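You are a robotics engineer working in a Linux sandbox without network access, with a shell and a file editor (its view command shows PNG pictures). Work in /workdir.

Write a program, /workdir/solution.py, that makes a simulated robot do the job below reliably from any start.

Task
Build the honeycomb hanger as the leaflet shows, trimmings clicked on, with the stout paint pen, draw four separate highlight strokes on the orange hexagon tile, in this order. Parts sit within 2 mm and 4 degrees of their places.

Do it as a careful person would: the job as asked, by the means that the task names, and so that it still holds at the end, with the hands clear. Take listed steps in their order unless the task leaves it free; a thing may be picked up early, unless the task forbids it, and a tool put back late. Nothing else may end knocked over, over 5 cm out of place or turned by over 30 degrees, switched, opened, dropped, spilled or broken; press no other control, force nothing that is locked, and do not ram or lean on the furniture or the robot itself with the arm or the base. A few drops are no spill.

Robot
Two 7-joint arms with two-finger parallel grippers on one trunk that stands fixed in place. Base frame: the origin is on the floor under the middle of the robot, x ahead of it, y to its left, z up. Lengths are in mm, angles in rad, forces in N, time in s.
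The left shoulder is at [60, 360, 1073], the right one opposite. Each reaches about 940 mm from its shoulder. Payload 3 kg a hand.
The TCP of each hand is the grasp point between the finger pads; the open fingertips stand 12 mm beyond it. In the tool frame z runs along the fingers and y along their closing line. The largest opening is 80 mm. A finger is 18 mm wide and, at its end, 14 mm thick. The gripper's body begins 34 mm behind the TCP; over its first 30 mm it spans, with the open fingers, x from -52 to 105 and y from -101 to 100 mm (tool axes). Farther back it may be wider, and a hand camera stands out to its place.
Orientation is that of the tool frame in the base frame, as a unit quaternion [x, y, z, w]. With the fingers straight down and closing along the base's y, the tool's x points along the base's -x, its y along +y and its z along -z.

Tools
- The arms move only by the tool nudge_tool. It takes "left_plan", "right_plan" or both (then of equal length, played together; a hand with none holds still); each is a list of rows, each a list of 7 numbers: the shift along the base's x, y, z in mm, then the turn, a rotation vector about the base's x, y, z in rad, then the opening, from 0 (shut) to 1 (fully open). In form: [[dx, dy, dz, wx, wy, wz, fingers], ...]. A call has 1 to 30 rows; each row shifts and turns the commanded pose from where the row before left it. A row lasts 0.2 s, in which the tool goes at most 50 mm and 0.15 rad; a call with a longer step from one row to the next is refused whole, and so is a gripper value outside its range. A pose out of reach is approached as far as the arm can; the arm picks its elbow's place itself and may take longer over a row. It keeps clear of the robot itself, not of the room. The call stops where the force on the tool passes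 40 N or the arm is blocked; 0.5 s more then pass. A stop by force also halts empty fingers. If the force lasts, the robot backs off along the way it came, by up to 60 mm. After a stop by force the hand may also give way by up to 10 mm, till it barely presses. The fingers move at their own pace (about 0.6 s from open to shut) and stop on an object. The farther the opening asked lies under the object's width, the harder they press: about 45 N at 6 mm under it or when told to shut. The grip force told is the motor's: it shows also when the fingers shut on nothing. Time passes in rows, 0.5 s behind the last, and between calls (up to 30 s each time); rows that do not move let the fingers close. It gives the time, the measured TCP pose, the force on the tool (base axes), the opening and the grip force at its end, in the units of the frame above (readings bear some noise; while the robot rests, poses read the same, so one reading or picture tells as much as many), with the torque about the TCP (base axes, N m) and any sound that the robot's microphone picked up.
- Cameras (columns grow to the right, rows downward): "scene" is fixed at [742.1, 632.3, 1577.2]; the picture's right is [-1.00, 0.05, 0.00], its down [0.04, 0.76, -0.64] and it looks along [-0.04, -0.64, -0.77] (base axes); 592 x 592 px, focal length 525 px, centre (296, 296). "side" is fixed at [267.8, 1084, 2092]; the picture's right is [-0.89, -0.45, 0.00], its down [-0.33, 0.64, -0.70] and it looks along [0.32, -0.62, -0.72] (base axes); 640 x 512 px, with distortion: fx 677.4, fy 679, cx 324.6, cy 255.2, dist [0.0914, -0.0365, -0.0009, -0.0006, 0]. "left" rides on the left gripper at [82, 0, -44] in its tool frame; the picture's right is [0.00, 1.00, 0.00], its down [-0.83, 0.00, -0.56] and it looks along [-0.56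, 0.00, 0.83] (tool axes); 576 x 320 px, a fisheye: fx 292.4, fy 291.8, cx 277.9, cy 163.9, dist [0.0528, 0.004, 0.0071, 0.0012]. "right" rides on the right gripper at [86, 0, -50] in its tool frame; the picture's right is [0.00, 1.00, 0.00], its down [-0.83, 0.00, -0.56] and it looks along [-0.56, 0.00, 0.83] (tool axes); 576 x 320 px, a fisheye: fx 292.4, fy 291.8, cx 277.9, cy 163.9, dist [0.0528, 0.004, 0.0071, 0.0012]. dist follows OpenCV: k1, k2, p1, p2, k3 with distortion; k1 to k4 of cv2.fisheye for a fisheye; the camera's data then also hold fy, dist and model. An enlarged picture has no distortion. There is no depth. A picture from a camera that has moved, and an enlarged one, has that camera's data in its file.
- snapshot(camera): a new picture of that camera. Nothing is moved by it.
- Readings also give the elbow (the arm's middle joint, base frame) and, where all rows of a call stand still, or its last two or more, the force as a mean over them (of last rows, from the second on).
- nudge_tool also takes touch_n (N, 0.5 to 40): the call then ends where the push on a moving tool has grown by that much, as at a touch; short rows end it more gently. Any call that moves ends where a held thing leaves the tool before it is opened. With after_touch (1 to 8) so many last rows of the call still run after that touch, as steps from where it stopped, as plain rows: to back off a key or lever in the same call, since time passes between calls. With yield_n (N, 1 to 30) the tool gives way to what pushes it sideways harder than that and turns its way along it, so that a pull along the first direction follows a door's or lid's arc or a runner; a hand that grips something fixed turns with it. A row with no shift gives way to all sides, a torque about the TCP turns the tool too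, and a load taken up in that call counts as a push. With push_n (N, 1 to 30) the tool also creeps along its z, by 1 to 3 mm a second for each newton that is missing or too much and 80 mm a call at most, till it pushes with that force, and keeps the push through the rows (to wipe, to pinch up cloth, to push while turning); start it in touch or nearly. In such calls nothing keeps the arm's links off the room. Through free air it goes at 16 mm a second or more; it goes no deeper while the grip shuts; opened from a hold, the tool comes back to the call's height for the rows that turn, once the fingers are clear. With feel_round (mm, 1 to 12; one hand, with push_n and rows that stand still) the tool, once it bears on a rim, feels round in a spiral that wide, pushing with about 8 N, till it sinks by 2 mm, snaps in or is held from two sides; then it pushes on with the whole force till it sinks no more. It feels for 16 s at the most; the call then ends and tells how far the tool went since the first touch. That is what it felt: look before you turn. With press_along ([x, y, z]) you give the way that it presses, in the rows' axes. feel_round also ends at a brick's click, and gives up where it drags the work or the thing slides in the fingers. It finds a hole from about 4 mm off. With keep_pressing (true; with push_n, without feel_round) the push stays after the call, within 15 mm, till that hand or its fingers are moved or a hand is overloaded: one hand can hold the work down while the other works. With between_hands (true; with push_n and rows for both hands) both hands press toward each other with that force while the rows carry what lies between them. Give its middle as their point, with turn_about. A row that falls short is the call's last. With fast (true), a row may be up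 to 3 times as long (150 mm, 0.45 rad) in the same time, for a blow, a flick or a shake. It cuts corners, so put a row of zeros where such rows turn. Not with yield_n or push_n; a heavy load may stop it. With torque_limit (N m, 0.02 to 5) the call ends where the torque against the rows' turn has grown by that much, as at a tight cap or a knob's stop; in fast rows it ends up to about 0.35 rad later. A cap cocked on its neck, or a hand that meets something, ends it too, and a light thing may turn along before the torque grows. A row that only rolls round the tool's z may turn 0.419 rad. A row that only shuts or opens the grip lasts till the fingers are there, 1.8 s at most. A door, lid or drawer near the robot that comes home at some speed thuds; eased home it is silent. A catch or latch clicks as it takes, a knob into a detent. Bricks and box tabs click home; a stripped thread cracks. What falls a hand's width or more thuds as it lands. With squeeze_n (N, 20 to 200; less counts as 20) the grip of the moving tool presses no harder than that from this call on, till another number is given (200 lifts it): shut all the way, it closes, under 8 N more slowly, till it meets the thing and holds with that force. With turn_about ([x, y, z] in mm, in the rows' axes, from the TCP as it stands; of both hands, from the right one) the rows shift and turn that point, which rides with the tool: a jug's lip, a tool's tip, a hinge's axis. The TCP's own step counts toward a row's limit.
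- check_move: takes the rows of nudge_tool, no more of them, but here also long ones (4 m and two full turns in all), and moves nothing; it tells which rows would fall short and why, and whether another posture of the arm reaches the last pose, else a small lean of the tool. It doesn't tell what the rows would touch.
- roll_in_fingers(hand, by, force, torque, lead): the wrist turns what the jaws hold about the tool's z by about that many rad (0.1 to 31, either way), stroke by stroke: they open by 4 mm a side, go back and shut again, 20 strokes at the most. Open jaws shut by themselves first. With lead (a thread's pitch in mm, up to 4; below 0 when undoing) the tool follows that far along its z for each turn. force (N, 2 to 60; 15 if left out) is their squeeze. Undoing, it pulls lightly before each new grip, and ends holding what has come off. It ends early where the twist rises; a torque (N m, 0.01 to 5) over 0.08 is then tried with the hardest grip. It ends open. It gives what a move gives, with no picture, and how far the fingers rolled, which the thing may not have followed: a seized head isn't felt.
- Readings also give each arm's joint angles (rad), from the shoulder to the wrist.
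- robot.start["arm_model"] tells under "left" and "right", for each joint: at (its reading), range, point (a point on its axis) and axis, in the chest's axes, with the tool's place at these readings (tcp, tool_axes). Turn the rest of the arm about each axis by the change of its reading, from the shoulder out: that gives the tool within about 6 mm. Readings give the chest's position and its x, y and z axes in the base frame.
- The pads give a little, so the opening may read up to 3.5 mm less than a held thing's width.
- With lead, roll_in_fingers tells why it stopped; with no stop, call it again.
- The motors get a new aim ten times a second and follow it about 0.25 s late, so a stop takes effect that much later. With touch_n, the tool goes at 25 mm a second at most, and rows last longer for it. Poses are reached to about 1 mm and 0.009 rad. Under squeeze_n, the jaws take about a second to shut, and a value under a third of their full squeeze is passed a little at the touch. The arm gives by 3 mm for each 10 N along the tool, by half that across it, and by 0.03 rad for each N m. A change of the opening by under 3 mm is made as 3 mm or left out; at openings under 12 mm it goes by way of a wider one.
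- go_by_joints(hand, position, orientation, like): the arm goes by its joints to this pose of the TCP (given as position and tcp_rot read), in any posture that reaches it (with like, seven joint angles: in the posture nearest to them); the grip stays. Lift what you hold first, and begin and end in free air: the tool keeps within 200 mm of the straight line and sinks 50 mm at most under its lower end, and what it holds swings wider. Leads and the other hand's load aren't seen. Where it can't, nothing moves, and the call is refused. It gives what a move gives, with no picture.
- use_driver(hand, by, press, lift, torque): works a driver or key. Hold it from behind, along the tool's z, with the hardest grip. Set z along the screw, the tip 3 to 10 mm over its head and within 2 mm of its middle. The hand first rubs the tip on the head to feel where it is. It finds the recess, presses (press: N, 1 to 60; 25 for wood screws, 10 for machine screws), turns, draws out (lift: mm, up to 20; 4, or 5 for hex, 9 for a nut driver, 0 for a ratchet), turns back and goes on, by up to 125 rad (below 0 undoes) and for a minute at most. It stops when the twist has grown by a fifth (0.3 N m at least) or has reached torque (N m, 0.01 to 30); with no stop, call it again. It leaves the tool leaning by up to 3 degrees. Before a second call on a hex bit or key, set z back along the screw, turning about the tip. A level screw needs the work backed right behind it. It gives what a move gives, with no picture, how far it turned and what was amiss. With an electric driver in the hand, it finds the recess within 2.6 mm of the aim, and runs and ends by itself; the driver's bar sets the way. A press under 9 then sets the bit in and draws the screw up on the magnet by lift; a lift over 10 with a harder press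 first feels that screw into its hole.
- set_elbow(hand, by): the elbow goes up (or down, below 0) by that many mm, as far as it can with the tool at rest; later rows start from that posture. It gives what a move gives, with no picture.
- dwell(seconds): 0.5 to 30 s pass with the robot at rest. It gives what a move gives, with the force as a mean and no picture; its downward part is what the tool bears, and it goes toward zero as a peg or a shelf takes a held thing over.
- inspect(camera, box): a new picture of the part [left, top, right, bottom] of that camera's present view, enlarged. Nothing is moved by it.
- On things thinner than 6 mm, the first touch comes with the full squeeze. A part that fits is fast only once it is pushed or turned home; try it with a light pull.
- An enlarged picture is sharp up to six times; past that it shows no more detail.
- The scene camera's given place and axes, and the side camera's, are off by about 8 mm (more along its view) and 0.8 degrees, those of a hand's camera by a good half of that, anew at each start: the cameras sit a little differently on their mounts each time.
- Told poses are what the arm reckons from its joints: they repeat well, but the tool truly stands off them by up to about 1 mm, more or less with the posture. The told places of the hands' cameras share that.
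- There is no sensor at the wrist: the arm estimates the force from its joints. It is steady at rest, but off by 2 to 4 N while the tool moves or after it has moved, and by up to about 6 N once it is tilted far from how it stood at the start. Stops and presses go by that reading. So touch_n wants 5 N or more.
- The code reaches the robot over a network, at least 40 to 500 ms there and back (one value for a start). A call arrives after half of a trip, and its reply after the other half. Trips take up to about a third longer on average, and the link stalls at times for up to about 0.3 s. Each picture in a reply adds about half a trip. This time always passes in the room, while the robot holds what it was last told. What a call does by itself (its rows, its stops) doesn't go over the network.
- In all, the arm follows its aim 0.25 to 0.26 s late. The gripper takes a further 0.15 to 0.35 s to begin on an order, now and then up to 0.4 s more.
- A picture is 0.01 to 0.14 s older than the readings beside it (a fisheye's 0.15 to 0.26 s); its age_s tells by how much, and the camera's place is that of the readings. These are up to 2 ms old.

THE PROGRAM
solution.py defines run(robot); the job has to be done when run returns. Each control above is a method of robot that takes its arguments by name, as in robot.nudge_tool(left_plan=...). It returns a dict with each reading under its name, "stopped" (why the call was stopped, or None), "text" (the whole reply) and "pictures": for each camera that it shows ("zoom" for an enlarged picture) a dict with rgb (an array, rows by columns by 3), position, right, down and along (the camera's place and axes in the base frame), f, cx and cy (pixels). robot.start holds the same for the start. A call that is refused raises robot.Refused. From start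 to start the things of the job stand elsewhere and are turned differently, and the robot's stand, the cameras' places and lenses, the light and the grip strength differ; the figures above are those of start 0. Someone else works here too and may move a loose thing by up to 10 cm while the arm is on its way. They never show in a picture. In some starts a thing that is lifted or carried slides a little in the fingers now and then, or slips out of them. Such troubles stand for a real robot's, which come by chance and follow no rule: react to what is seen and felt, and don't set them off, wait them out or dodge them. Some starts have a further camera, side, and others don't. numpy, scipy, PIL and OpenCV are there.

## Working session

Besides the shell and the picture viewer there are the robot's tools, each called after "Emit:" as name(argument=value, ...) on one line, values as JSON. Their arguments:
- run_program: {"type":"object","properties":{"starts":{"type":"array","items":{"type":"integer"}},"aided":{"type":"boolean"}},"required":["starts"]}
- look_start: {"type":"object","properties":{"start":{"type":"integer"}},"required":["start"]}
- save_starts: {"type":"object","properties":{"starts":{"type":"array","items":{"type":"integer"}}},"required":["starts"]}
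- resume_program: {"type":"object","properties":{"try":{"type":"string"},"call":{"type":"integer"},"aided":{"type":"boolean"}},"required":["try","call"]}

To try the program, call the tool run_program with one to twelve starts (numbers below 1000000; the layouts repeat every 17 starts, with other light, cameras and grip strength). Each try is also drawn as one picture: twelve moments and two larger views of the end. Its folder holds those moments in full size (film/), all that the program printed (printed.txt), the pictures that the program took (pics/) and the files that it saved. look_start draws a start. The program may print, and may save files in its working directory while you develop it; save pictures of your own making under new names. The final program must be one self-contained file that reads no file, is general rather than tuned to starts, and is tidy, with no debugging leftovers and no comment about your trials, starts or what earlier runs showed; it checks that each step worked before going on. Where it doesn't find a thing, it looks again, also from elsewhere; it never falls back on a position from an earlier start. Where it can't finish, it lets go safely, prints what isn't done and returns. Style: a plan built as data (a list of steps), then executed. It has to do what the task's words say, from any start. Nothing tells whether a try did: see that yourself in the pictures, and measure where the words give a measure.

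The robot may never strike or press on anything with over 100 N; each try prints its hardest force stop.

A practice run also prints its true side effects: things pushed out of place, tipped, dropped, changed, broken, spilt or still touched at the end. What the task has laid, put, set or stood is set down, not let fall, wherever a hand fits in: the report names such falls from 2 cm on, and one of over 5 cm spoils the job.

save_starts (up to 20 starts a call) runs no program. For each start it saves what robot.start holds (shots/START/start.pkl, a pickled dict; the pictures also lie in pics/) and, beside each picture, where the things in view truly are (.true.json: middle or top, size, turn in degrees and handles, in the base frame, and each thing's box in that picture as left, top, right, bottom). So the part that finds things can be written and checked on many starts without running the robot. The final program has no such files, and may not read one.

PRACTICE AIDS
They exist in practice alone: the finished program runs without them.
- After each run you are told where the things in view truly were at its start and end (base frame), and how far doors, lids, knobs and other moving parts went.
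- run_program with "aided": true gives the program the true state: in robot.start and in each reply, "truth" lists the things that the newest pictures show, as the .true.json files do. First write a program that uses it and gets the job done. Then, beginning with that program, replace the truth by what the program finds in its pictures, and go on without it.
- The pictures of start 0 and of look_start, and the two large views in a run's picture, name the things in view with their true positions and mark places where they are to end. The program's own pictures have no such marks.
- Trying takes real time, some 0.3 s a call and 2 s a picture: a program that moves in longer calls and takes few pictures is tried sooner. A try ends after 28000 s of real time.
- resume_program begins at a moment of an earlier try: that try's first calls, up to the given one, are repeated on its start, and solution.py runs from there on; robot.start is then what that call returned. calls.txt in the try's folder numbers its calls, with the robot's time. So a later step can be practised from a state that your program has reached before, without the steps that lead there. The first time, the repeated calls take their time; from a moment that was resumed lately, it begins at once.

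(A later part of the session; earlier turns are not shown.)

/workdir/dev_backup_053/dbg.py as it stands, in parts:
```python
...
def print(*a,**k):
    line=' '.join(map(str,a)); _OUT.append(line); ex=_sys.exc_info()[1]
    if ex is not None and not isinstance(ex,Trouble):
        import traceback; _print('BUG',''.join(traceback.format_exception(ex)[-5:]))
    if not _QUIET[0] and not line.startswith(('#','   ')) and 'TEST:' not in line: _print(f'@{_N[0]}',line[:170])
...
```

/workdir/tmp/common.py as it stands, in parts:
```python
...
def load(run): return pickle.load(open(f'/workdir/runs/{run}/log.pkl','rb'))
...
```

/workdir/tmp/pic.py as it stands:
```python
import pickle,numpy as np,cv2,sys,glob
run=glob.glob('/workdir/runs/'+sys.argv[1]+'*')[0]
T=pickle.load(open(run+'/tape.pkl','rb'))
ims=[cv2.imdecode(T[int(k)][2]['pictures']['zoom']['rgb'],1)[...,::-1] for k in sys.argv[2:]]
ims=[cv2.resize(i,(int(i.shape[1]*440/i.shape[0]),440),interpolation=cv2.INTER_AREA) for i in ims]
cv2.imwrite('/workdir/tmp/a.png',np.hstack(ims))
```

View /workdir/tmp/a.png

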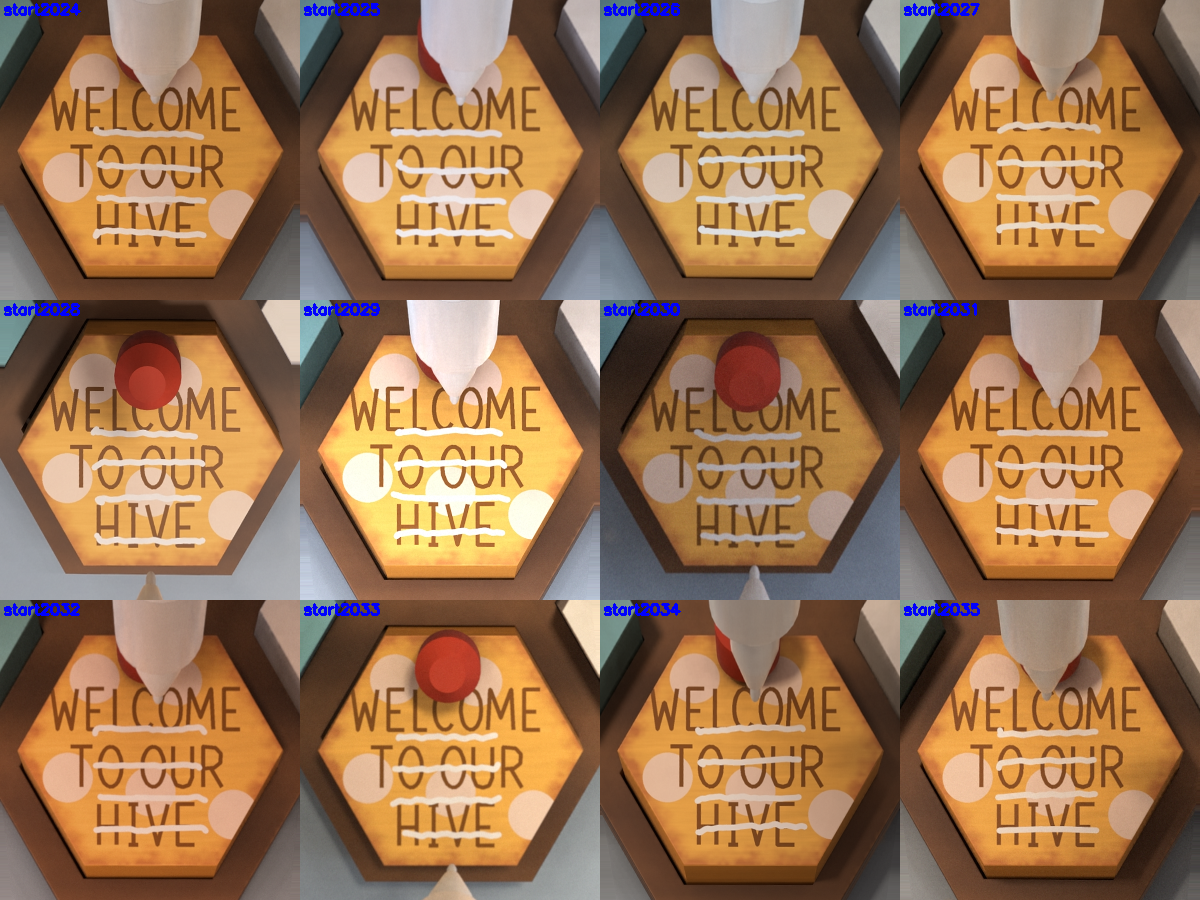

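```bash
cd /workdir && for s in 2025 2026 2027 2031 2034; do echo "== $s"; grep -n -B2 "lost its hold" runs/061_start$s/debug.txt | cut -c1-190; done; echo; grep -n -i "passed\|over 40\|40 N" runs/061_start2032/debug.txt | cut -c1-260
```

```text
== 2025
78-#80 L35 measure_load<take_up<_slide_up l teal q0.97 n0 [620.4  -7.2 739.8] yaw15.2 lean0.5 d0.1  0.1s
79-#81 t133 carry<place<secure l 14r  -> [650.6  47.  801.1] [-161.4   -0.2] gap 0.0 35 F [ 0.  -2.6 -1.1] the held thing left the tool; the commanded pose is now the  
80:lay the teal tile into the frame: the left hand lost its hold
--
107-#107 L43 measure_load<take_up<_slide_up l teal q0.99 n0 [610.3  -2.  740.1] yaw-31.8 lean0.6 d0.6  0.1s
108-#108 t196 carry<place<secure l 14r  -> [717.3 118.8 795.5] [-156.8   -0.2] gap 44.4 0 F [ 0.5 -2.6  0.5] the held thing left the tool; the commanded pose is now the  
109:lay the teal tile into the frame: the left hand lost its hold
== 2026
70-#73 L31 measure_load<take_up<_slide_up l white q0.86 n0 [784.7 176.6 740.4] yaw48.9 lean0.2 d0.7  0.1s
71-#74 t131 carry<place<secure l 20r  -> [758.7  33.  800.8] [-86.2  -0.2] gap 44.4 0 F [-1.8 -1.7  0.5] the held thing left the tool; the commanded pose is now the  
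72:lay the white tile into the frame: the left hand lost its hold
--
119-#119 L46 measure_load<take_up<_slide_up r teal q0.99 n0 [ 761.3 -262.3  739.4] yaw-43.9 lean0.2 d0.2  0.1s
120-#120 t216 carry<place<secure r 23r  -> [700.8  60.4 796.7] [84.3  0.2] gap 44.4 0 F [ 0.6  0.6 -0.4] the held thing left the tool; the commanded pose is now the  
121:lay the teal tile into the frame: the right hand lost its hold
== 2027
57-#61 L27 measure_load<take_up<_slide_up l orange q0.91 n0 [785.3 249.4 740.7] yaw-68.9 lean0.4 d0.4  0.1s
58-#62 t107 carry<place<secure l 19r  -> [640.8  28.4 796.5] [-74.3   0. ] gap 0.0 0 F [0.8 0.4 1. ] the held thing left the tool; the commanded pose is now the  
59:lay the orange tile into the frame: the left hand lost its hold
--
105-#106 L42 measure_load<take_up<_slide_up l white q0.99 n0 [724.  314.  740.4] yaw47.0 lean0.5 d0.4  0.1s
106-#107 t215 carry<place<secure l 20r  -> [741.8 219.1 800.8] [-13.6  -0.2] gap 44.6 0 F [-0.4  0.1  0.5] the held thing left the tool; the commanded pose is now the  
107:lay the white tile into the frame: the left hand lost its hold
== 2031
90-#92 L38 measure_load<take_up<_slide_up r teal q0.97 n0 [ 665.2 -336.7  740.5] yaw13.0 lean0.2 d0.2  0.1s
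91-#93 t149 carry<place<secure r 28r  -> [ 699.3 -257.7  800.6] [17.1  0.1] gap 0.0 27 F [ 0.2  0.  -0.4] the held thing left the tool; the commanded pose is now the  
92:lay the teal tile into the frame: the right hand lost its hold
--
246-#241 L89 measure_load<check_pen<fetch_pen r pen q0.85 n0 [ 771.9 -359.2  800.1] yaw-11.7 lean0.3 d0.3  0.1s
247-#242 t362 carry<fetch_pen<draw r 25r  -> [ 690.4 -253.9  903. ] [34.1  0.1] gap 0.0 29 F [-1.3 -0.1 -1.1] the held thing left the tool; the commanded pose is now the  
248:draw stroke 1: the right hand lost its hold
== 2034
114-#113 L44 measure_load<take_up<_slide_up r teal q0.98 n0 [ 644.3 -283.9  740.4] yaw-6.3 lean0.1 d0.3  0.1s
115-#114 t199 carry<place<secure r 26r  -> [ 642.4 -271.7  800.8] [114.1  -0.2] gap 0.0 30 F [-0.9 -1.5  0.2] the held thing left the tool; the commanded pose is now the  
116:lay the teal tile into the frame: the right hand lost its hold
--
129-#127 L49 measure_load<take_up<_slide_up r teal q0.97 n0 [ 645.7 -291.4  740.1] yaw12.0 lean0.3 d0.2  0.1s
130-#128 t224 carry<place<secure r 26r  -> [ 637.1 -210.8  800.9] [81.1  0.1] gap 0.0 29 F [ 0.2 -1.9  1.4] the held thing left the tool; the commanded pose is now the  
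131:lay the teal tile into the frame: the right hand lost its hold
--
289-#280 L101 measure_load<check_pen<fetch_pen r pen q0.91 n0 [ 858.6 -332.3  800.1] yaw22.0 lean0.4 d0.4  0.1s
290-#281 t495 carry<fetch_pen<draw r 27r  -> [ 812.3 -242.2  906. ] [22.  14.9] gap 0.0 30 F [-0.6 -0.2  0.8] the held thing left the tool; the commanded pose is now the  
291:draw stroke 1: the right hand lost its hold

228:#222 t382 grip<let_go<shift r 5r  -> [ 810.9 -300.   761.8] [-171.4  -37.5] gap 13.1 4 F [-2.4  1.2 -0.3] the force on the tool passed its limit at 40 N (the readings stops so far: 1, the hardest at 40 N
229:#223 t384 let_go<shift<_logged_shift r 6r  -> [ 810.6 -300.7  827. ] [-171.4  -37.7] gap 76.6 0 F [-0.4  1.6 -0.7]  stops so far: 1, the hardest at 40 N
231:#225 t387 travel<take<fetch r 3r  -> [ 810.9 -300.4  916. ] [-171.3  -37.6] gap 76.6 0 F [-0.2  1.9 -0.8]  stops so far: 1, the hardest at 40 N
232:#226 t394 travel<take<fetch r 28r  -> [ 810.7 -300.3  822. ] [25.1  0. ] gap 29.4 0 F [-1.   0.3  1.3]  stops so far: 1, the hardest at 40 N
234:#228 t395 take<fetch<place r 1r  -> [ 811.4 -298.8  787.8] [25.1  0. ] gap 29.4 0 F [-0.6  1.2  1.7]  stops so far: 1, the hardest at 40 N
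235:#229 t398 take<fetch<place r 9r {'touch_n': 10} -> [ 811.3 -299.   757. ] [25.1 -0. ] gap 29.4 0 F [-2.1  0.7  1.4]  stops so far: 1, the hardest at 40 N
237:#231 t401 grip<take<fetch r 5r  -> [ 811.3 -299.   757.1] [24.6  0. ] gap 9.3 37 F [-1.7  0.6  0.9]  stops so far: 1, the hardest at 40 N
239:#233 t407 carry<place<secure r 24r  -> [703.6  39.8 795.2] [-59.    0.1] gap 14.6 37 F [-1.3  0.4  1. ]  stops so far: 1, the hardest at 40 N
240:#234 t408 settle_grip<gone<check_load r 3r  -> [703.6  39.9 795.3] [-59.    0.1] gap 15.0 36 F [-1.1  0.7  0.9]  stops so far: 1, the hardest at 40 N
241:#235 t409 settle_grip<gone<check_load r 3r  -> [703.6  39.9 795.3] [-59.    0.1] gap 15.0 36 F [-1.   0.5  1.1]  stops so far: 1, the hardest at 40 N
244:#238 t412 approach<_approach<thread r 3r  -> [704.4  39.4 791.8] [-59.    0.1] gap 15.0 37 F [-1.4  1.1  1. ]  stops so far: 1, the hardest at 40 N
245:#239 t413 approach<_approach<thread r 3r  -> [703.4  40.1 789.7] [-59.   -0.3] gap 15.0 37 F [-0.8  0.5  1.6]  stops so far: 1, the hardest at 40 N
246:#240 t414 approach<_approach<thread r 4r  -> [703.9  39.7 786.3] [-59.3  -0.1] gap 15.0 37 F [-1.1  0.5  2.1]  stops so far: 1, the hardest at 40 N
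248:#241 t417 lower<thread<wrapped r 15r {'touch_n': 8} -> [704.   39.5 777.3] [-59.4  -0.1] gap 15.0 37 F [-0.9  1.   1.3] TOUCH heard: snap stops so far: 1, the hardest at 40 N
249:#242 t419 grip<let_go<place r 5r  -> [704.2  39.7 777.8] [-59.4  -0.1] gap 29.1 0 F [-0.7  1.5  2.3]  stops so far: 1, the hardest at 40 N
250:#243 t421 let_go<place<secure r 6r  -> [704.   39.2 842.6] [-59.3  -0.1] gap 29.1 0 F [-0.8  0.8  1.7]  stops so far: 1, the hardest at 40 N
253:#246 t423 travel<take<fetch_pen r 2r  -> [704.4  39.2 916. ] [-59.3  -0.2] gap 29.1 0 F [-1.5  1.   1.6]  stops so far: 1, the hardest at 40 N
254:#247 t428 travel<take<fetch_pen r 20r  -> [ 652.2 -122.9  919.6] [67.4  0. ] gap 29.1 0 F [-1.4  1.6  1.1]  stops so far: 1, the hardest at 40 N
256:#249 t430 take<fetch_pen<draw r 1r  -> [ 652.8 -123.4  883.9] [67.8 -0.1] gap 29.1 0 F [-1.   1.   1.2]  stops so far: 1, the hardest at 40 N
257:#250 t432 take<fetch_pen<draw r 9r {'touch_n': 10} -> [ 652.8 -123.6  853.2] [67.7 -0.1] gap 29.1 0 F [-0.6  1.5  1.5]  stops so far: 1, the hardest at 40 N
259:#252 t435 grip<take<fetch_pen r 5r  -> [ 652.8 -123.7  853.3] [67.7 -0.1] gap 15.0 37 F [-0.4  1.4  1.4]  stops so far: 1, the hardest at 40 N
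261:#254 t437 fetch_pen<draw<attempt r 7r  -> [ 652.8 -123.4  904.5] [67.7 -0.1] gap 15.0 37 F [-1.   1.2  1.1]  stops so far: 1, the hardest at 40 N
263:#256 t441 carry<fetch_pen<draw r 11r  -> [630.1  -4.5 899.8] [31.2 -0. ] gap 15.0 36 F [-0.9  0.3  0.9]  stops so far: 1, the hardest at 40 N
265:#258 t443 view_tile<wrapped<draw r 4r  -> [635.2  -0.9 888.4] [31.2 -0.3] gap 15.0 36 F [-0.5  0.6  1.5]  stops so far: 1, the hardest at 40 N
269:#262 t446 draw<attempt<run r 4r  -> [635.8  12.1 876.1] [31.2 -0.7] gap 15.0 37 F [-0.4  0.6  2.3]  stops so far: 1, the hardest at 40 N
270:#263 t447 approach<_approach<draw r 3r  -> [635.7  11.7 873.3] [31.2 -0.7] gap 15.0 36 F [-0.4  0.3  2.7]  stops so far: 1, the hardest at 40 N
271:#264 t448 approach<_approach<draw r 4r  -> [634.8  12.1 869.8] [31.2 -0.7] gap 15.0 37 F [-0.7  1.5  1.6]  stops so far: 1, the hardest at 40 N
272:#265 t450 approach<_approach<draw r 3r  -> [634.1  12.9 867.8] [31.2 -0.7] gap 15.0 36 F [-1.2  0.9  1.5]  stops so far: 1, the hardest at 40 N
274:#266 t453 lower<draw<attempt r 17r {'touch_n': 5} -> [634.1  13.  864. ] [31.2 -0.3] gap 15.0 36 F [-1.   1.1  1.3] TOUCH stops so far: 1, the hardest at 40 N
275:#267 t459 draw<attempt<run r 28r  -> [648.5  -9.1 872. ] [31.2 -0.6] gap 15.0 37 F [-1.9  0.5  0.9]  stops so far: 1, the hardest at 40 N
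276:#268 t461 view_tile<wrapped<draw r 5r  -> [637.8  -1.5 888.5] [31.2 -0.6] gap 15.0 36 F [-0.3  0.7  1.3]  stops so far: 1, the hardest at 40 N
280:#272 t464 draw<attempt<run r 4r  -> [627.2   8.  876.4] [31.2 -0.1] gap 15.0 37 F [-0.1  0.8  1.9]  stops so far: 1, the hardest at 40 N
281:#273 t465 approach<_approach<draw r 3r  -> [627.3   8.1 873.4] [31.2 -0.1] gap 15.0 36 F [-0.9  0.3  1.6]  stops so far: 1, the hardest at 40 N
282:#274 t466 approach<_approach<draw r 3r  -> [628.4   7.8 870.4] [31.2 -0.5] gap 15.0 37 F [-0.9  1.3  0.7]  stops so far: 1, the hardest at 40 N
283:#275 t468 approach<_approach<draw r 4r  -> [627.1   8.3 867.5] [31.2 -0.5] gap 15.0 37 F [-0.7  1.3  1.3]  stops so far: 1, the hardest at 40 N
285:#276 t471 lower<draw<attempt r 16r {'touch_n': 5} -> [627.5   7.9 864.2] [31.2 -0.2] gap 15.0 37 F [-0.7  0.7  1.2] TOUCH stops so far: 1, the hardest at 40 N
286:#277 t477 draw<attempt<run r 28r  -> [640.4 -14.4 871.5] [31.2 -0.4] gap 15.0 37 F [-1.   0.4  0.3]  stops so far: 1, the hardest at 40 N
287:#278 t479 view_tile<wrapped<draw r 5r  -> [636.6  -1.7 888.3] [31.2 -0.4] gap 15.0 37 F [-0.9 -0.2  1.7]  stops so far: 1, the hardest at 40 N
291:#282 t482 draw<attempt<run r 4r  -> [621.1   4.  876.4] [31.2 -0.4] gap 15.0 36 F [-0.9  1.4  0.4]  stops so far: 1, the hardest at 40 N
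292:#283 t483 approach<_approach<draw r 3r  -> [621.3   4.  873.4] [31.2 -0.4] gap 15.0 37 F [-2.   1.   0.4]  stops so far: 1, the hardest at 40 N
293:#284 t485 approach<_approach<draw r 4r  -> [621.2   3.7 870.2] [31.2 -0.2] gap 15.0 37 F [-1.4  0.4  0.5]  stops so far: 1, the hardest at 40 N
294:#285 t486 approach<_approach<draw r 3r  -> [621.5   3.5 866.6] [31.2 -0.1] gap 15.0 36 F [-0.8  1.3  0.4]  stops so far: 1, the hardest at 40 N
296:#286 t489 lower<draw<attempt r 15r {'touch_n': 5} -> [621.3   4.1 864. ] [31.2 -0.2] gap 15.0 36 F [-0.9 -0.2  0.6] TOUCH stops so far: 1, the hardest at 40 N
297:#287 t495 draw<attempt<run r 28r  -> [635.  -18.6 872.2] [31.2 -0.4] gap 15.0 37 F [-1.1  0.9  0.8]  stops so far: 1, the hardest at 40 N
298:#288 t497 view_tile<wrapped<draw r 5r  -> [638.2  -2.5 888.5] [31.2 -0.4] gap 15.0 37 F [-0.6  0.2  2. ]  stops so far: 1, the hardest at 40 N
302:#292 t500 draw<attempt<run r 5r  -> [614.3  -0.6 875.8] [31.2 -0.4] gap 15.0 36 F [-1.   0.3  1.2]  stops so far: 1, the hardest at 40 N
303:#293 t501 approach<_approach<draw r 3r  -> [614.2  -0.3 872.7] [31.2 -0.4] gap 15.0 36 F [-0.9  0.7  2. ]  stops so far: 1, the hardest at 40 N
304:#294 t502 approach<_approach<draw r 3r  -> [614.3  -0.6 870. ] [31.2 -0.2] gap 15.0 37 F [-0.8  0.1  1.8]  stops so far: 1, the hardest at 40 N
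305:#295 t504 approach<_approach<draw r 4r  -> [614.4  -0.6 866.8] [31.2  0.2] gap 15.0 36 F [-1.5  0.8  0.6]  stops so far: 1, the hardest at 40 N
307:#296 t507 lower<draw<attempt r 16r {'touch_n': 5} -> [614.5  -0.4 864. ] [31.2 -0.1] gap 15.0 36 F [0.  0.3 1.4] TOUCH stops so far: 1, the hardest at 40 N
308:#297 t513 draw<attempt<run r 28r  -> [627.8 -22.8 872.1] [31.2 -0.2] gap 15.0 37 F [-1.1  0.7  0.2]  stops so far: 1, the hardest at 40 N
309:#298 t515 view_tile<wrapped<draw r 6r  -> [637.4  -2.5 887.7] [31.2 -0.2] gap 15.0 37 F [-1.8 -0.8  0.7]  stops so far: 1, the hardest at 40 N
313:#302 t519 carry<return_pen<attempt r 11r  -> [ 653.7 -123.5  916.1] [67.4 -0.3] gap 15.0 36 F [-1.9  0.2  0.9]  stops so far: 1, the hardest at 40 N
316:#305 t523 approach<_approach<return_pen r 9r  -> [ 654.  -122.4  897.4] [67.4 -0.3] gap 15.0 37 F [-0.5  0.7  2.5]  stops so far: 1, the hardest at 40 N
317:#306 t524 approach<_approach<return_pen r 3r  -> [ 653.8 -123.5  895.3] [67.4 -0.3] gap 15.0 37 F [0.3 1.  1.9]  stops so far: 1, the hardest at 40 N
318:#307 t526 approach<_approach<return_pen r 4r  -> [ 653.4 -122.7  891.7] [67.4 -0.3] gap 15.0 37 F [-1.3  0.   1.4]  stops so far: 1, the hardest at 40 N
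320:#308 t531 lower<return_pen<attempt r 24r {'touch_n': 8} -> [ 653.5 -121.8  853. ] [67.4 -0.3] gap 15.0 36 F [-0.8  0.9  2. ] TOUCH stops so far: 1, the hardest at 40 N
321:#309 t533 grip<let_go<return_pen r 5r  -> [ 653.6 -121.8  853. ] [67.4 -0.3] gap 29.1 0 F [-0.8  0.9  2.2]  stops so far: 1, the hardest at 40 N
322:#310 t534 let_go<return_pen<attempt r 6r  -> [ 653.2 -122.2  918.8] [67.4 -0.3] gap 29.1 0 F [-1.1  0.1  1.1]  stops so far: 1, the hardest at 40 N
325:#312 t537 travel<take<shift r 4r  -> [ 654.  -123.2  917.2] [67.8  0.2] gap 29.1 0 F [-0.9  0.8  0. ]  stops so far: 1, the hardest at 40 N
327:#314 t538 take<shift<_logged_shift r 1r  -> [ 653.3 -123.   883.8] [67.4 -0.3] gap 29.1 0 F [-1.   0.5  1.5]  stops so far: 1, the hardest at 40 N
328:#315 t541 take<shift<_logged_shift r 9r {'touch_n': 10} -> [ 653.  -122.6  853.1] [67.4 -0.3] gap 29.1 0 F [0.2 0.6 2.2]  stops so far: 1, the hardest at 40 N
330:#317 t543 grip<take<shift r 5r  -> [ 652.9 -122.6  853.2] [67.4 -0.3] gap 15.0 37 F [0.2 0.6 2.7]  stops so far: 1, the hardest at 40 N
331:#318 t546 shift<_logged_shift<restore_stand r 12r  -> [ 748.7 -247.   853.7] [52.8 -0.2] gap 15.0 37 F [-1.7  0.8  1.6]  stops so far: 1, the hardest at 40 N
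332:#319 t548 shift<_logged_shift<restore_stand r 2r  -> [ 748.6 -246.9  853.6] [52.9 -0.3] gap 15.0 36 F [-1.6  1.   1. ]  stops so far: 1, the hardest at 40 N
333:#320 t550 grip<let_go<shift r 5r  -> [ 748.6 -246.9  853.6] [52.9 -0.3] gap 29.1 0 F [-1.5  1.1  1.1]  stops so far: 1, the hardest at 40 N
334:#321 t552 let_go<shift<_logged_shift r 6r  -> [ 748.8 -246.7  918.8] [52.9 -0.3] gap 29.1 0 F [-1.4  0.9  0.7]  stops so far: 1, the hardest at 40 N
336:#323 t556 park<withdraw<attempt r 12r  -> [ 449.9 -400.1 1050.5] [-0.   0.2] gap 29.1 0 F [0.2 0.  1.6]  stops so far: 1, the hardest at 40 N
```

```bash
cd /workdir && sed -n 217,231p runs/061_start2032/debug.txt | cut -c1-230; python3 - <<'E'
import pickle
T=pickle.load(open('/workdir/runs/061_start2032/tape.pkl','rb'))
print(T[222][2]['text'][:1200])
E
python3 tmp/pic.py 061_start2032 218 224
```

```text
#212 t363 let_go<shift<_logged_shift r 6r  -> [ 651.8 -119.9  919.1] [53.   0.1] gap 28.7 0 F [-0.6  1.5  1.4]  
#213 L77 sight<shift<_logged_shift r stand q0.95 n0 [ 653.2 -123.3  740.4] yaw7.6 lean0.3 d3.1  0.6s
   MOVE bow right heading189 Grip(heading=2.5132741228718345, width=63, tips=5.8, x=0.0, y=0.0, tilt=-0.6457718232379019, rough=True, bite=5.0) lift0 -> [ 810.   -300.    740.47]
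#214 t370 travel<take<shift r 24r  -> [ 918.  -229.4  824.4] [-171.1  -37. ] gap 75.8 0 F [-1.5  0.5  1.2]  
#215 L78 sight<take<shift r bow q0.85 n0 [ 913.8 -231.5  739.7] yaw44.6 lean0.5 d4.4  0.2s
#216 t372 take<shift<_logged_shift r 1r  -> [ 913.9 -232.2  791.7] [-171.7  -37.3] gap 75.8 0 F [-0.2  1.6  0. ]  
#217 t374 take<shift<_logged_shift r 9r {'touch_n': 10} -> [ 913.5 -232.   761.2] [-171.6  -37.2] gap 75.8 0 F [-1.1  1.1  0.6]  
#218 L79 sight<take<shift r bow q0.90 n0 [ 914.3 -231.3  739.7] yaw44.6 lean0.3 d0.5  0.2s
#219 t377 grip<take<shift r 5r  -> [ 913.5 -232.1  761.3] [-171.6  -37.2] gap 8.7 36 F [-1.2  1.2  0.8]  
#220 t380 shift<_logged_shift<make_way r 10r  -> [ 810.6 -299.8  761.7] [-171.3  -37.5] gap 8.7 36 F [-0.7  1.6 -0.6]  
#221 t381 shift<_logged_shift<make_way r 2r  -> [ 810.8 -300.2  761.6] [-171.4  -37.5] gap 8.7 36 F [-0.4  1.4  1.7]  
#222 t382 grip<let_go<shift r 5r  -> [ 810.9 -300.   761.8] [-171.4  -37.5] gap 13.1 4 F [-2.4  1.2 -0.3] the force on the tool passed its limit at 40 N (the readings stops so far: 1, the hardest at 40 N
#223 t384 let_go<shift<_logged_shift r 6r  -> [ 810.6 -300.7  827. ] [-171.4  -37.7] gap 76.6 0 F [-0.4  1.6 -0.7]  stops so far: 1, the hardest at 40 N
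#224 L80 sight<shift<_logged_shift r bow q0.82 n0 [ 810.6 -299.8  739.6] yaw24.9 lean0.8 d1.4  1.5s
#225 t387 travel<take<fetch r 3r  -> [ 810.9 -300.4  916. ] [-171.3  -37.6] gap 76.6 0 F [-0.2  1.9 -0.8]  stops so far: 1, the hardest at 40 N
t: 382.3
left_position: [450.4, 399.6, 1050.1]
left_tcp_rot: [-0.001, 1.0, 0.003, 0.0]
left_force: [0.8, 0.6, 0.1]
left_mean force: [1.36, 0.28, 0.08]
left_wrist_torque: [0.01, -0.03, -0.08]
left_finger_gap: 40.1
left_grip_force: 0.1
left_joint angles: [0.84, -0.702, -0.862, 2.557, -0.572, 1.157, 0.368]
left_elbow: [-2.0, 523.1, 1348.9]
right_position: [810.9, -300.0, 761.8]
right_tcp_rot: [0.944, 0.071, 0.32, -0.025]
right_force: [-2.4, 1.2, -0.3]
right_mean force: [-1.27, 0.94, 3.04]
right_wrist_torque: [-0.03, -0.02, -0.37]
right_finger_gap: 13.1
right_grip_force: 4.3
right_joint angles: [-0.274, 1.065, 0.276, 1.47, -1.473, 0.019, -2.04]
right_elbow: [369.1, -423.8, 1156.9]
right joints allow a turn about the tool's z of: [6.283, -1.571]
chest position: [0.1, -0.0, 1073.1]
chest axes: [[1.0, 0.0, -0.0001], [0.0, 1.0, 0.0], [0.0001, 0.0, 1.0]]
stops so far: 1, the hardest at 40 N
stopped in row 1 (right hand): the force on the tool passed its limit at 40 N (the readings are from after the stop); the commanded pose is now the measured one
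```

```bash
cd /workdir && grep -n "\.grip(\|\.rest(" dev/p*.py | cut -c1-150; cat dev/p6_scout.py
```

```text
dev/p4_hand.py:183:            self.rest()
dev/p4_hand.py:189:        self.rest(5, **how)
dev/p4_hand.py:206:            self.rest()
dev/p7_job.py:90:        hand.grip(0)
dev/p7_job.py:99:        hand.grip(gap)
dev/p7_job.py:495:            self.load.hand.grip(self.load.grip.gap())   # the fingers may have shut on a peg instead


# --------------------------------------------------------------------------- getting about and finding things

TABLE_GUESS = 740.0
HOVER, TRAVEL, OVERVIEW = 65.0, 175.0, 350.0    # heights above a grip, and two above the table
CONVINCING = 0.6                                # the share of a thing's edges that a sighting needs
PATIENCE = 5000.0                               # the robot's time in s after which nothing is searched for any more
# Places (x, y, heading) from which the left hand views the table; the right hand's are mirrored.
LOOKOUTS = [(620, 150, 0), (620, 430, 0)]
MORE_LOOKOUTS = [(560, 290, 0), (700, 420, -50), (700, 60, 40), (720, 260, 0), (640, 60, -60), (640, 400, 50)]


class Scout:
    """Moves the empty hands about, and keeps the bench up to date with what their cameras see."""

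    def __init__(self, robot):
        self.robot = robot
        self.hands = [Hand(robot, side) for side in ("left", "right")]
        self.bench = Bench(TABLE_GUESS)
        self.planner = Planner(self.hands, self.bench)
        self.load = None
        self.lost = set()       # the things that have to be found again
        self.last_seen = {}     # where each of those was thought to be
        self.fallen = set()     # the things that may have tipped over
        self.table_tones = {}   # for each hand, the table's colour in its camera

    # ----- getting about

    def follow(self, hand, *stances, **how):
        """Goes through the stances; a miss in free air is made up for once."""
        if not hand.move(*stances, **how) and not hand.stopped:
            hand.move(stances[-1], **how)
        if hand.slipped():
            raise Trouble(f"the {hand.side} hand lost its hold")
        miss = hand.wound(stance_of(hand.tool)) - hand.wound(stances[-1])
        if hand.stopped or norm(miss[:3]) > 5 or norm(wrap(miss[3:])) > 2.5 * DEG:
            self.bench.shunned.append(hand.wound(stances[-1]))
            raise Trouble(f"the {hand.side} hand did not get there ({hand.stopped or 'out of reach'})")

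    def way(self, hand, goal, gap):
        """Stances that lead an empty hand to the goal over the tops of all things."""
        top = self.bench.height + TRAVEL
        if self.bench.leaflet is None:
            return [at_height(hand.stance, max(top, hand.stance[2])), goal]
        return self.planner.route(hand, hand.stance, goal, [top, top + 80], gap)

    def park(self, hand):
        spot = np.array([450, hand.sign * 400, self.bench.height + 310, 0, 0])
        if norm(hand.stance[:3] - spot[:3]) > 20:
            self.untwist(hand)
            self.follow(hand, *self.way(hand, spot, hand.gap))

    def untwist(self, hand):
        """Brings an empty arm out of an odd posture, high above the table."""
        if hand.twisted() and not self.load:
            high = self.bench.height + OVERVIEW
            hand.move(at_height(hand.stance, high), step=20)
            for x, y in itertools.product((620, 700), (300, 180, 400)):
                if hand.swing(np.array([x, hand.sign * y, high, 0, 0])):
                    return

    def travel(self, hand, goal, gap):
        """Brings a hand to the goal, with the other one out of its way."""
        for other in self.hands:
            if other is not hand:
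                self.park(other)
        self.untwist(hand)
        way = self.way(hand, goal, max(gap, hand.gap))
        if norm(way[0][:3] - hand.stance[:3]) > 1:
            self.follow(hand, way[0])
        self.follow(hand, *way[1:], gap=None if self.load else gap, rest=3)

    # ----- seeing

    def calibrate(self, hand):
        """Finds how the camera truly sits on the hand from where it sees the open fingers."""
        view = hand.look(apply(hand.tool, box([-15, 15], [-65, 65], [-20, 20])))
        view.hiders = []
        pads = Shape(lines=apply(inv(hand.mount), pad_edges(hand.gap)), step=0.5)
        found = Sighting(view.camera)
        for shift, turn in ((14, 0.001), (3, 0.005)):
            found = locate(view, pads, [found.pose], np.repeat([8, turn], 3), (shift,) * 3)
        if found.quality < CONVINCING:
            raise Trouble(f"the {hand.side} camera does not show the fingers")
        hand.correction = inv(found.pose) @ view.camera
        hand.calibrated = True

    def picture(self, hand, name, guess, shift, turn=0.0):
        """A picture that holds a thing within that shift and turn of a guess."""
        kind = KINDS[name]
        hull = apply(guess, kind.hull if turn < 0.6 else lathe([(kind.radius, 0), (kind.radius, kind.height)]))
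        return hand.look(np.vstack([hull + step for step in box([-shift, shift], [-shift, shift], [0])]))

    def fit(self, hand, name, guess, shift, turn, doubt=(1.5, 0.012), view=None):
        """Looks for a thing within that shift and turn of a guess; doubt is that of its height and of its lean."""
        kind = KINDS[name]
        turn = min(turn, kind.period / 2)
        view = view or self.picture(hand, name, guess, shift, turn)
        near = {**self.bench.at, **({self.load.name: self.load.pose()} if self.load else {})}
        others = [(KINDS[other].shape, T) for other, T in near.items()
                  if other != name and norm(T[:2, 3] - guess[:2, 3]) < 220]
        doubts = np.array([shift, shift, doubt[0], doubt[1], doubt[1], 0.1 if kind.period else 0.001])
        carried = self.load and self.load.name == name
        shape = self.load.shape() if carried else kind.shape
        if name == "frame" and name not in self.bench.at:
            shape = frame_shape(frozenset(self.bench.mounted))
        found = locate(view, shape, [guess], doubts, (shift, shift, doubt[0] * (doubt[0] > 2)), turn, others)
        return found if carried else right_way_round(view, shape, found, kind.look_alikes, others)

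    def note(self, name, found, least=CONVINCING):
        """Takes a sighting as the thing's pose if it is good enough, and tells whether it is."""
        upright = lean_of(found.pose) < 5 * DEG
        if found.quality < least or not (upright or KINDS[name].tumbles):
            return False
        self.bench.put(name, levelled(found.pose) if upright and name != "pen" else found.pose)
        if name == "frame":
            self.bench.height = found.pose[2, 3]
        return True

    def ground(self, hand, name):
        """Slides a fallen thing along the line of sight onto the table, unless it may lie on others."""
        T, kind = self.bench.at[name], KINDS[name]
        sight_line = kind.middle(T) - hand.camera()[:3, 3]
        above = kind.lowest(T) - self.bench.height
        beneath = self.bench.footprint(name) * [1, 1, 0, 1] + [0, 0, self.bench.height, 0]
        stands = abs(above) < 3 and not self.bench.askew(name)
        if not stands and (above < 0 or not self.bench.in_the_way(beneath, {name}, 0)):
            aside = above * sight_line[:2] / max(-sight_line[2], 0.8 * norm(sight_line[:2]))
            self.bench.put(name, pose(*aside, -above) @ T)

    def sight(self, hand, name, shift, turn, guess=None, view=None):
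        """Notes where a thing is; tells whether it was seen near the guess."""
        guess = self.bench.at[name] if guess is None else guess
        doubt = (8, 0.15) if name in self.fallen else (1.5, 0.04 if name == "pen" else 0.012)
        seen = self.note(name, self.fit(hand, name, guess, shift, turn, doubt, view))
        if seen and name in self.fallen:
            self.ground(hand, name)
        return seen

    def sight_fallen(self, hand, name, point):
        """Looks for a thing in any attitude on the line of sight through a point."""
        kind, eye = KINDS[name], hand.camera()[:3, 3]
        middle = point + (eye - point) * (self.bench.height + 13 - point[2]) / (eye[2] - point[2])
        shift = 20 + kind.height / 8
        view = hand.look(middle + ring(max(kind.radius, kind.height / 2) + shift, 0))
        guesses = [pose(*middle) @ attitude @ pose(z=-kind.height / 2) for attitude in kind.tumbles]
        doubt = np.array([15, 15, 15, 0.2, 0.2, 0.2 if kind.period else 0.001])
        others = [(KINDS[other].shape, T) for other, T in self.bench.at.items() if other in {"stand", "pen"} - {name}]
        best = Sighting(guesses[0])
        for choice in (guesses[:1], guesses):
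            if best.quality < 0.82:
                found = locate(view, kind.shape, choice, doubt, (shift, shift, 0), kind.period / 2, others, tries=24)
                best = max(best, refine(view, kind.shape, found.pose, found.pose, doubt, others), key=BY_QUALITY)
        seen = tinted(view, self.table_tones[hand], name, best.pose) and self.note(name, best, 0.66)
        if seen:
            self.fallen.add(name)
            self.ground(hand, name)
        return seen

    def overlook(self, hand, lookout):
        """Charts the table from a lookout."""
        x, y, heading = lookout
        stance = np.array([x, hand.sign * y, self.bench.height + OVERVIEW, hand.sign * heading * DEG, 0])
        self.travel(hand, stance, FULL_GAP)
        if not hand.calibrated:
            self.calibrate(hand)
        chart = Chart(hand.look(), self.bench.height)
        if self.bench.leaflet is not None:
            chart.blank_leaflet(*self.bench.leaflet)
        self.table_tones[hand] = chart.table_tone
        return chart

    def sight_stowed_pen(self, hand):
        """Looks for the pen in its stand."""
        seen = self.note("pen", self.fit(hand, "pen", self.bench.at["stand"] @ pose(z=PEN_FOOT), 8, 0, (1.5, 0.04)))
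        if seen:
            self.fallen.discard("pen")
        return seen

    def sight_upright(self, hand, name, point):
        """Looks for a thing that stands near a point, turned any way, and with the stand for the pen in it."""
        shift = 12 + (0.45 if self.bench.mounted else 0.3) * KINDS[name].radius
        if not self.sight(hand, name, shift, np.pi, pose(*point)):
            return False
        pen_expected = name == "stand" and "pen" not in {*self.bench.at, *self.fallen} and not self.load
        if pen_expected and not self.sight_stowed_pen(hand):
            self.bench.forget(name)
        return name in self.bench.at

    def pick_out(self, hand, chart, names):
        """Notes those of the named things that the chart shows by themselves and a closer look bears out."""
        for name in [name for name in MARKS if name in names]:
            point, score = chart.spot(name, self.bench.covered())
            if score > 0.4 and chart.view.shows(point + ring(0.7 * KINDS[name].radius, 0)).all():
                self.sight_upright(hand, name, point)

    def pick_out_stray(self, hand, chart, name, near):
        """Tries the places that show the colours of a thing which may have fallen or lie close to others."""
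        if name == "pen" and "stand" in self.bench.at and self.sight_stowed_pen(hand):
            return
        sight = self.sight_fallen if KINDS[name].tumbles else self.sight_upright
        for point in chart.strays(name, self.bench.mounted if name == "frame" else (), self.bench.at, near):
            if sight(hand, name, point):
                return

    def survey(self):
        """Finds the table, the leaflet and all the things."""
        charts = []
        for hand, lookout in itertools.product(self.hands, LOOKOUTS):
            charts.append(self.overlook(hand, lookout))
            self.pick_out(hand, charts[-1], set(KINDS) - set(self.bench.at))
        self.bench.lay_out(charts)
        self.search(set(KINDS) - {"pen"} - set(self.bench.at))

    def search(self, names, skip=0):
        """Looks from one place after another, the nearest first but for so many, till the named things are found."""
        names = set(names)
        self.lost |= names
        self.last_seen.update({name: KINDS[name].middle(self.bench.at[name]) for name in names & set(self.bench.at)})
        self.bench.forget(*(rider for name in names for rider in self.bench.group(name)))
        sides = [self.last_seen[name][1] for name in names & set(self.last_seen)]
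        places = sorted(itertools.product([self.load.hand] if self.load else self.hands, LOOKOUTS + MORE_LOOKOUTS),
                        key=lambda place: 250 * (place[1] in MORE_LOOKOUTS)
                        + min((abs(y - place[0].sign * place[1][1]) for y in sides), default=0))
        for hand, lookout in places[skip:] + places[:skip]:
            if names <= set(self.bench.at) or hand.time > PATIENCE:
                break
            chart = self.overlook(hand, lookout)
            self.pick_out(hand, chart, names - set(self.bench.at) - self.fallen)
            for name in sorted(names - set(self.bench.at)):
                self.pick_out_stray(hand, chart, name, self.last_seen.get(name, hand.tool[:3, 3]))
        self.lost -= names & set(self.bench.at)
        if names & self.lost:
            raise Trouble("not found: " + ", ".join(KINDS[name].title for name in sorted(names & self.lost)))
```

```bash
cd /workdir && cat dev/p1_geom.py dev/p3_vision.py
```

```text
"""Builds the honeycomb hanger and draws four highlight strokes on its orange tile.

Lengths are in mm, angles in rad.  A pose is a 4 x 4 matrix in the base frame.
"""
import copy
import functools
import itertools
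import operator
from typing import Callable, NamedTuple

import cv2
import numpy as np
from scipy import ndimage
from scipy.spatial import ConvexHull
from scipy.spatial.distance import cdist
from scipy.spatial.transform import Rotation

DEG = np.pi / 180


class Trouble(Exception):
    """A step did not work out; the text says why."""


# --------------------------------------------------------------------------- poses

def pose(x=0.0, y=0.0, z=0.0, yaw=0.0):
    c, s = np.cos(yaw), np.sin(yaw)
    return np.array([[c, -s, 0, x], [s, c, 0, y], [0, 0, 1, z], [0, 0, 0, 1.0]])


def twist(six):
    """The pose with this shift and rotation vector."""
    T = np.eye(4)
    T[:3, :3] = cv2.Rodrigues(np.asarray(six[3:6], float))[0]
    T[:3, 3] = six[:3]
    return T


def inv(T):
    out = np.eye(4)
    out[:3, :3] = T[:3, :3].T
    out[:3, 3] = -T[:3, :3].T @ T[:3, 3]
    return out


def apply(T, points):
    return np.asarray(points, float) @ T[:3, :3].T + T[:3, 3]


def yaw_of(T):
    return np.arctan2(T[1, 0] - T[0, 1], T[0, 0] + T[1, 1])


def levelled(T):
    return pose(*T[:3, 3], yaw_of(T))


def lean_of(T):
    return np.arccos(np.clip(T[2, 2], -1, 1))


def wrap(angle, period=2 * np.pi):
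    return (angle + period / 2) % period - period / 2


def unit(angle):
    return np.array([np.cos(angle), np.sin(angle)])


def norm(v):
    return np.linalg.norm(v, axis=-1)


# --------------------------------------------------------------------------- shapes

def ring(radius, z, centre=(0, 0), corners=32, narrow=1.0):
    """A closed polygon at height z with a corner on the x axis."""
    a = np.linspace(0, 2 * np.pi, corners + 1)
    return np.c_[centre[0] + radius * np.cos(a), centre[1] + narrow * radius * np.sin(a), np.full(len(a), z)]


def lathe(profile, **how):
    return np.vstack([ring(radius, z, **how) for radius, z in profile])


def box(xs, ys, zs):
    return np.array(list(itertools.product(xs, ys, zs)), float)


class Solid:
    """A convex body."""

    def __init__(self, points):
        self.hull = ConvexHull(points)
        self.points = np.asarray(points, float)
        self.planes = np.unique(self.hull.equations.round(5), axis=0)

    def outline(self, eye):
        """The edges that bound it as seen from the eye, as pairs of points."""
        front = self.hull.equations @ np.r_[eye, 1] > 0
        facet, k = np.nonzero(front[:, None] & ~front[self.hull.neighbors])
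        corners = self.hull.simplices
        return self.points[np.c_[corners[facet, (k + 1) % 3], corners[facet, (k + 2) % 3]]]

    def hides(self, eye, points, grow=-0.2):
        start = self.planes @ np.r_[eye, 1] - grow
        slope = (points - eye) @ self.planes[:, :3].T
        at = -start / np.where(abs(slope) < 1e-9, 1e-9, slope)
        enter = np.where(slope < 0, at, 0).max(1)
        leave = np.where(slope >= 0, at, 1).min(1)
        return enter < leave


class Shape:
    """What a thing looks like: bodies with an outline, lines on it, and bodies that only hide."""

    def __init__(self, bodies=(), lines=(), hiders=(), step=1.0):
        self.bodies = [Solid(b) for b in bodies]
        self.solids = self.bodies + [Solid(b) for b in hiders]
        self.lines = [np.stack([line[:-1], line[1:]], 1) for line in map(np.asarray, lines)]
        self.points = np.vstack([solid.points for solid in self.solids] + [line[:, 0] for line in self.lines])
        self.step = step

    def hides(self, eye, points, grow=-0.2):
        return np.any([solid.hides(eye, points, grow) for solid in self.solids], axis=0)

    def edges(self, eye, sparse=1.0):
        """Points on the edges that the eye sees, and the edges' directions there."""
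        pieces = np.concatenate(self.lines + [body.outline(eye) for body in self.bodies])
        span = pieces[:, 1] - pieces[:, 0]
        length = norm(span)
        end = np.cumsum(length)
        at = np.arange(self.step / 2, end[-1], self.step * sparse)
        k = np.searchsorted(end, at)
        along = span[k] / length[k, None]
        points = pieces[k, 1] - along * (end[k] - at)[:, None]
        seen = ~self.hides(eye, points)
        return points[seen], along[seen]


# --------------------------------------------------------------------------- seeing

class View:
    """An enlarged picture of a hand's camera, with the true place of that camera."""

    def __init__(self, picture, tool, camera, hiders=()):
        self.rgb = picture["rgb"]
        self.f, self.centre = picture["f"], np.array([picture["cx"], picture["cy"]]) - 0.5
        self.size = np.array(self.rgb.shape[1::-1])
        self.tool, self.camera = tool, camera
        self.hiders = list(hiders)
        self.tone = cv2.GaussianBlur(np.log(self.rgb.astype(np.float32) + 30), (0, 0), 0.9)

    def pixels(self, points):
        q = apply(inv(self.camera), points)
        return self.centre + self.f * q[..., :2] / np.maximum(q[..., 2:], 1)

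    def on_plane(self, pixels, z):
        """The points at that height which the pixels show."""
        rays = np.append((pixels - self.centre) / self.f, np.ones_like(pixels[..., :1]), -1) @ self.camera[:3, :3].T
        return self.camera[:3, 3] + rays * (z - self.camera[2, 3]) / rays[..., 2:]

    def sample(self, image, pixels):
        flat = pixels.astype(np.float32).reshape(len(pixels), -1, 2)
        values = cv2.remap(image, flat, None, cv2.INTER_LINEAR, borderMode=cv2.BORDER_REPLICATE)
        return values.reshape(pixels.shape[:-1] + image.shape[2:])

    def shows(self, points, others=()):
        """Which points lie in the picture, hidden neither by the fingers nor by the other things."""
        at = self.pixels(points)
        seen = np.all((at > 4) & (at < self.size - 5), axis=-1)
        for shape, T in self.hiders + list(others):
            back = inv(T)
            seen &= ~shape.hides(apply(back, self.camera[:3, 3]), apply(back, points), grow=0.3)
        return seen

    def edges(self, shape, T, others=(), sparse=1.0):
        """Per visible edge point: its pixel, the normal there, how a twist of T moves it, and mm per pixel."""
        C = inv(self.camera) @ T
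        points, along = shape.edges(inv(C)[:3, 3], sparse)
        seen = self.shows(apply(T, points), others) if len(points) else np.zeros(0, bool)
        points, along = points[seen], along[seen]
        q = apply(C, points)
        slope = np.zeros((len(q), 2, 3))
        slope[:, 0, 0] = slope[:, 1, 1] = 1
        slope[:, :, 2] = -q[:, :2] / q[:, 2:]
        slope = slope @ C[:3, :3] * (self.f / q[:, 2])[:, None, None]
        tangent = np.einsum("nij,nj->ni", slope, along)
        normal = tangent[:, ::-1] * [1, -1] / np.maximum(norm(tangent), 1e-9)[:, None]
        motion = np.concatenate([slope, np.cross(points[:, None], slope)], axis=2)
        return self.centre + self.f * q[:, :2] / q[:, 2:], normal, motion, q[:, 2] / self.f

    def nearest_edges(self, pixels, normal, reach):
        """How far along each normal the picture's edge lies (pixels), and whether there is one."""
        steps = np.arange(-reach - 2, reach + 3)
        tangent = normal[:, ::-1] * [1, -1]
        strip = self.sample(self.tone, pixels[:, None, None] + steps[:, None, None] * normal[:, None, None]
                            + np.arange(-2, 3)[:, None] * tangent[:, None, None])
        across = norm((strip[:, 2:] - strip[:, :-2]).mean(2)) / 2
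        lengthwise = norm(strip[:, 1:-1, -1] - strip[:, 1:-1, 0]) / 4
        before, here, after = across[:, :-2], across[:, 1:-1], across[:, 2:]
        peak = (here >= before) & (here > after) & (here > 0.014) & (here > 1.5 * lengthwise[:, 1:-1])
        best = np.argmax(peak * np.sqrt(here) * np.exp(-0.8 * (steps[2:-2] / reach) ** 2), axis=1)
        k = np.arange(len(best)), best
        fraction = 0.5 * (before[k] - after[k]) / np.minimum(before[k] - 2 * here[k] + after[k], -1e-9)
        return steps[2:-2][best] + np.clip(fraction, -1, 1), peak[k]

    def directions(self, blur):
        """The direction of the picture's edges as cosine and sine of twice their normal's angle."""
        gx, gy = (cv2.Sobel(self.tone, cv2.CV_32F, *order, scale=1 / 8) for order in ((1, 0), (0, 1)))
        xx, yy, xy = (gx * gx).sum(2), (gy * gy).sum(2), (gx * gy).sum(2)
        return cv2.GaussianBlur(np.dstack([xx - yy, 2 * xy]) / (xx + yy + 0.035 ** 2)[..., None], (0, 0), blur)


class Sighting(NamedTuple):
    """A fitted pose, and the share of the edges in view that agree with it."""

    pose: np.ndarray
    quality: float = 0.0


BY_QUALITY = operator.attrgetter("quality")


def refine(view, shape, T, expected, doubt, others=(), reaches=(2.5, 1.5, 1.0, 0.6, 0.4)):
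    """Pulls a shape onto the picture's edges; doubt tells how far it may stand from the expected pose."""
    for reach in reaches:
        pixels, normal, motion, scale = view.edges(shape, T, others)
        if len(pixels) < 15:
            return Sighting(T)
        offset, found = view.nearest_edges(pixels, normal, max(2, int(reach / scale.mean())))
        offset, slope = offset * scale, np.einsum("ni,nij->nj", normal, motion) * scale[:, None]
        away = inv(expected) @ T
        away = np.r_[away[:3, 3], Rotation.from_matrix(away[:3, :3]).as_rotvec()]
        stiff, step = 1 / np.square(doubt), np.zeros(6)
        for _ in range(6):
            loose = max(0.3 * reach, 0.5 * scale.mean())
            weight = found / (1 + ((offset - slope @ step) / loose) ** 2) * min(1, 60 / len(pixels)) / loose ** 2
            step = np.linalg.solve(slope.T @ (slope * weight[:, None]) + np.diag(stiff),
                                   slope.T @ (weight * offset) - stiff * away)
        T = T @ twist(step)
    agree = found & (abs(offset - slope @ step) < np.maximum(0.35, 1.1 * scale))
    return Sighting(T, agree.mean())


def locate(view, shape, guesses, doubt, shift=(3, 3, 0), turn=0.0, others=(), tries=3):
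    """The best fit of a shape within that shift, and that turn about its own z, of one of the guesses."""
    pixels, _, _, scale = view.edges(shape, guesses[0], others)
    if len(pixels) < 15:
        return Sighting(guesses[0])
    size = norm(pixels - pixels.mean(0)).mean() * scale.mean()
    grain = max(1.0, 2 * scale.mean(), max(shift) / 12)
    field = view.directions(0.5 * grain / scale.mean())
    shifts = box(*(np.linspace(-s, s, 2 * round(s / g) + 1) for s, g in zip(shift, (grain, grain, 2 * grain))))

    def best_shift(T):
        at, normal, motion, _ = view.edges(shape, T, others, sparse=max(1, len(pixels) / 130))
        if len(at) < 8:
            return -1, T
        wanted = np.c_[normal[:, 0] ** 2 - normal[:, 1] ** 2, 2 * normal[:, 0] * normal[:, 1]]
        moved = at[:, None] + (shifts @ T[:3, :3]) @ motion[:, :, :3].transpose(0, 2, 1)
        score = np.einsum("nsk,nk->s", view.sample(field, moved), wanted) / len(at)
        return score.max(), pose(*shifts[score.argmax()]) @ T

    peaks, yaws = [], np.linspace(-turn, turn, 2 * round(turn * size / grain) + 1)
    for guess in guesses:
        starts = [best_shift(guess @ pose(yaw=yaw)) for yaw in yaws]
        peaks += [s for k, s in enumerate(starts) if s[0] >= max(n[0] for n in starts[max(0, k - 2):k + 3])]
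    peaks.sort(key=lambda peak: -peak[0])
    reaches = grain * np.array([1.5, 1.2, 0.8, 0.6, 0.4])
    return max((refine(view, shape, T, T, doubt, others, reaches) for _, T in peaks[:tries]), key=BY_QUALITY)


def right_way_round(view, shape, found, look_alikes, others):
    """A fit can settle on a pose that only looks much like the true one.  Gives the one that agrees best."""

    def unmoved(T):
        return refine(view, shape, T, T, np.full(6, 1e-4), others, reaches=(0.8,))

    rival = max((unmoved(found.pose @ turn) for turn in look_alikes), key=BY_QUALITY, default=None)
    return rival if rival and rival.quality > unmoved(found.pose).quality + 0.025 else found
```

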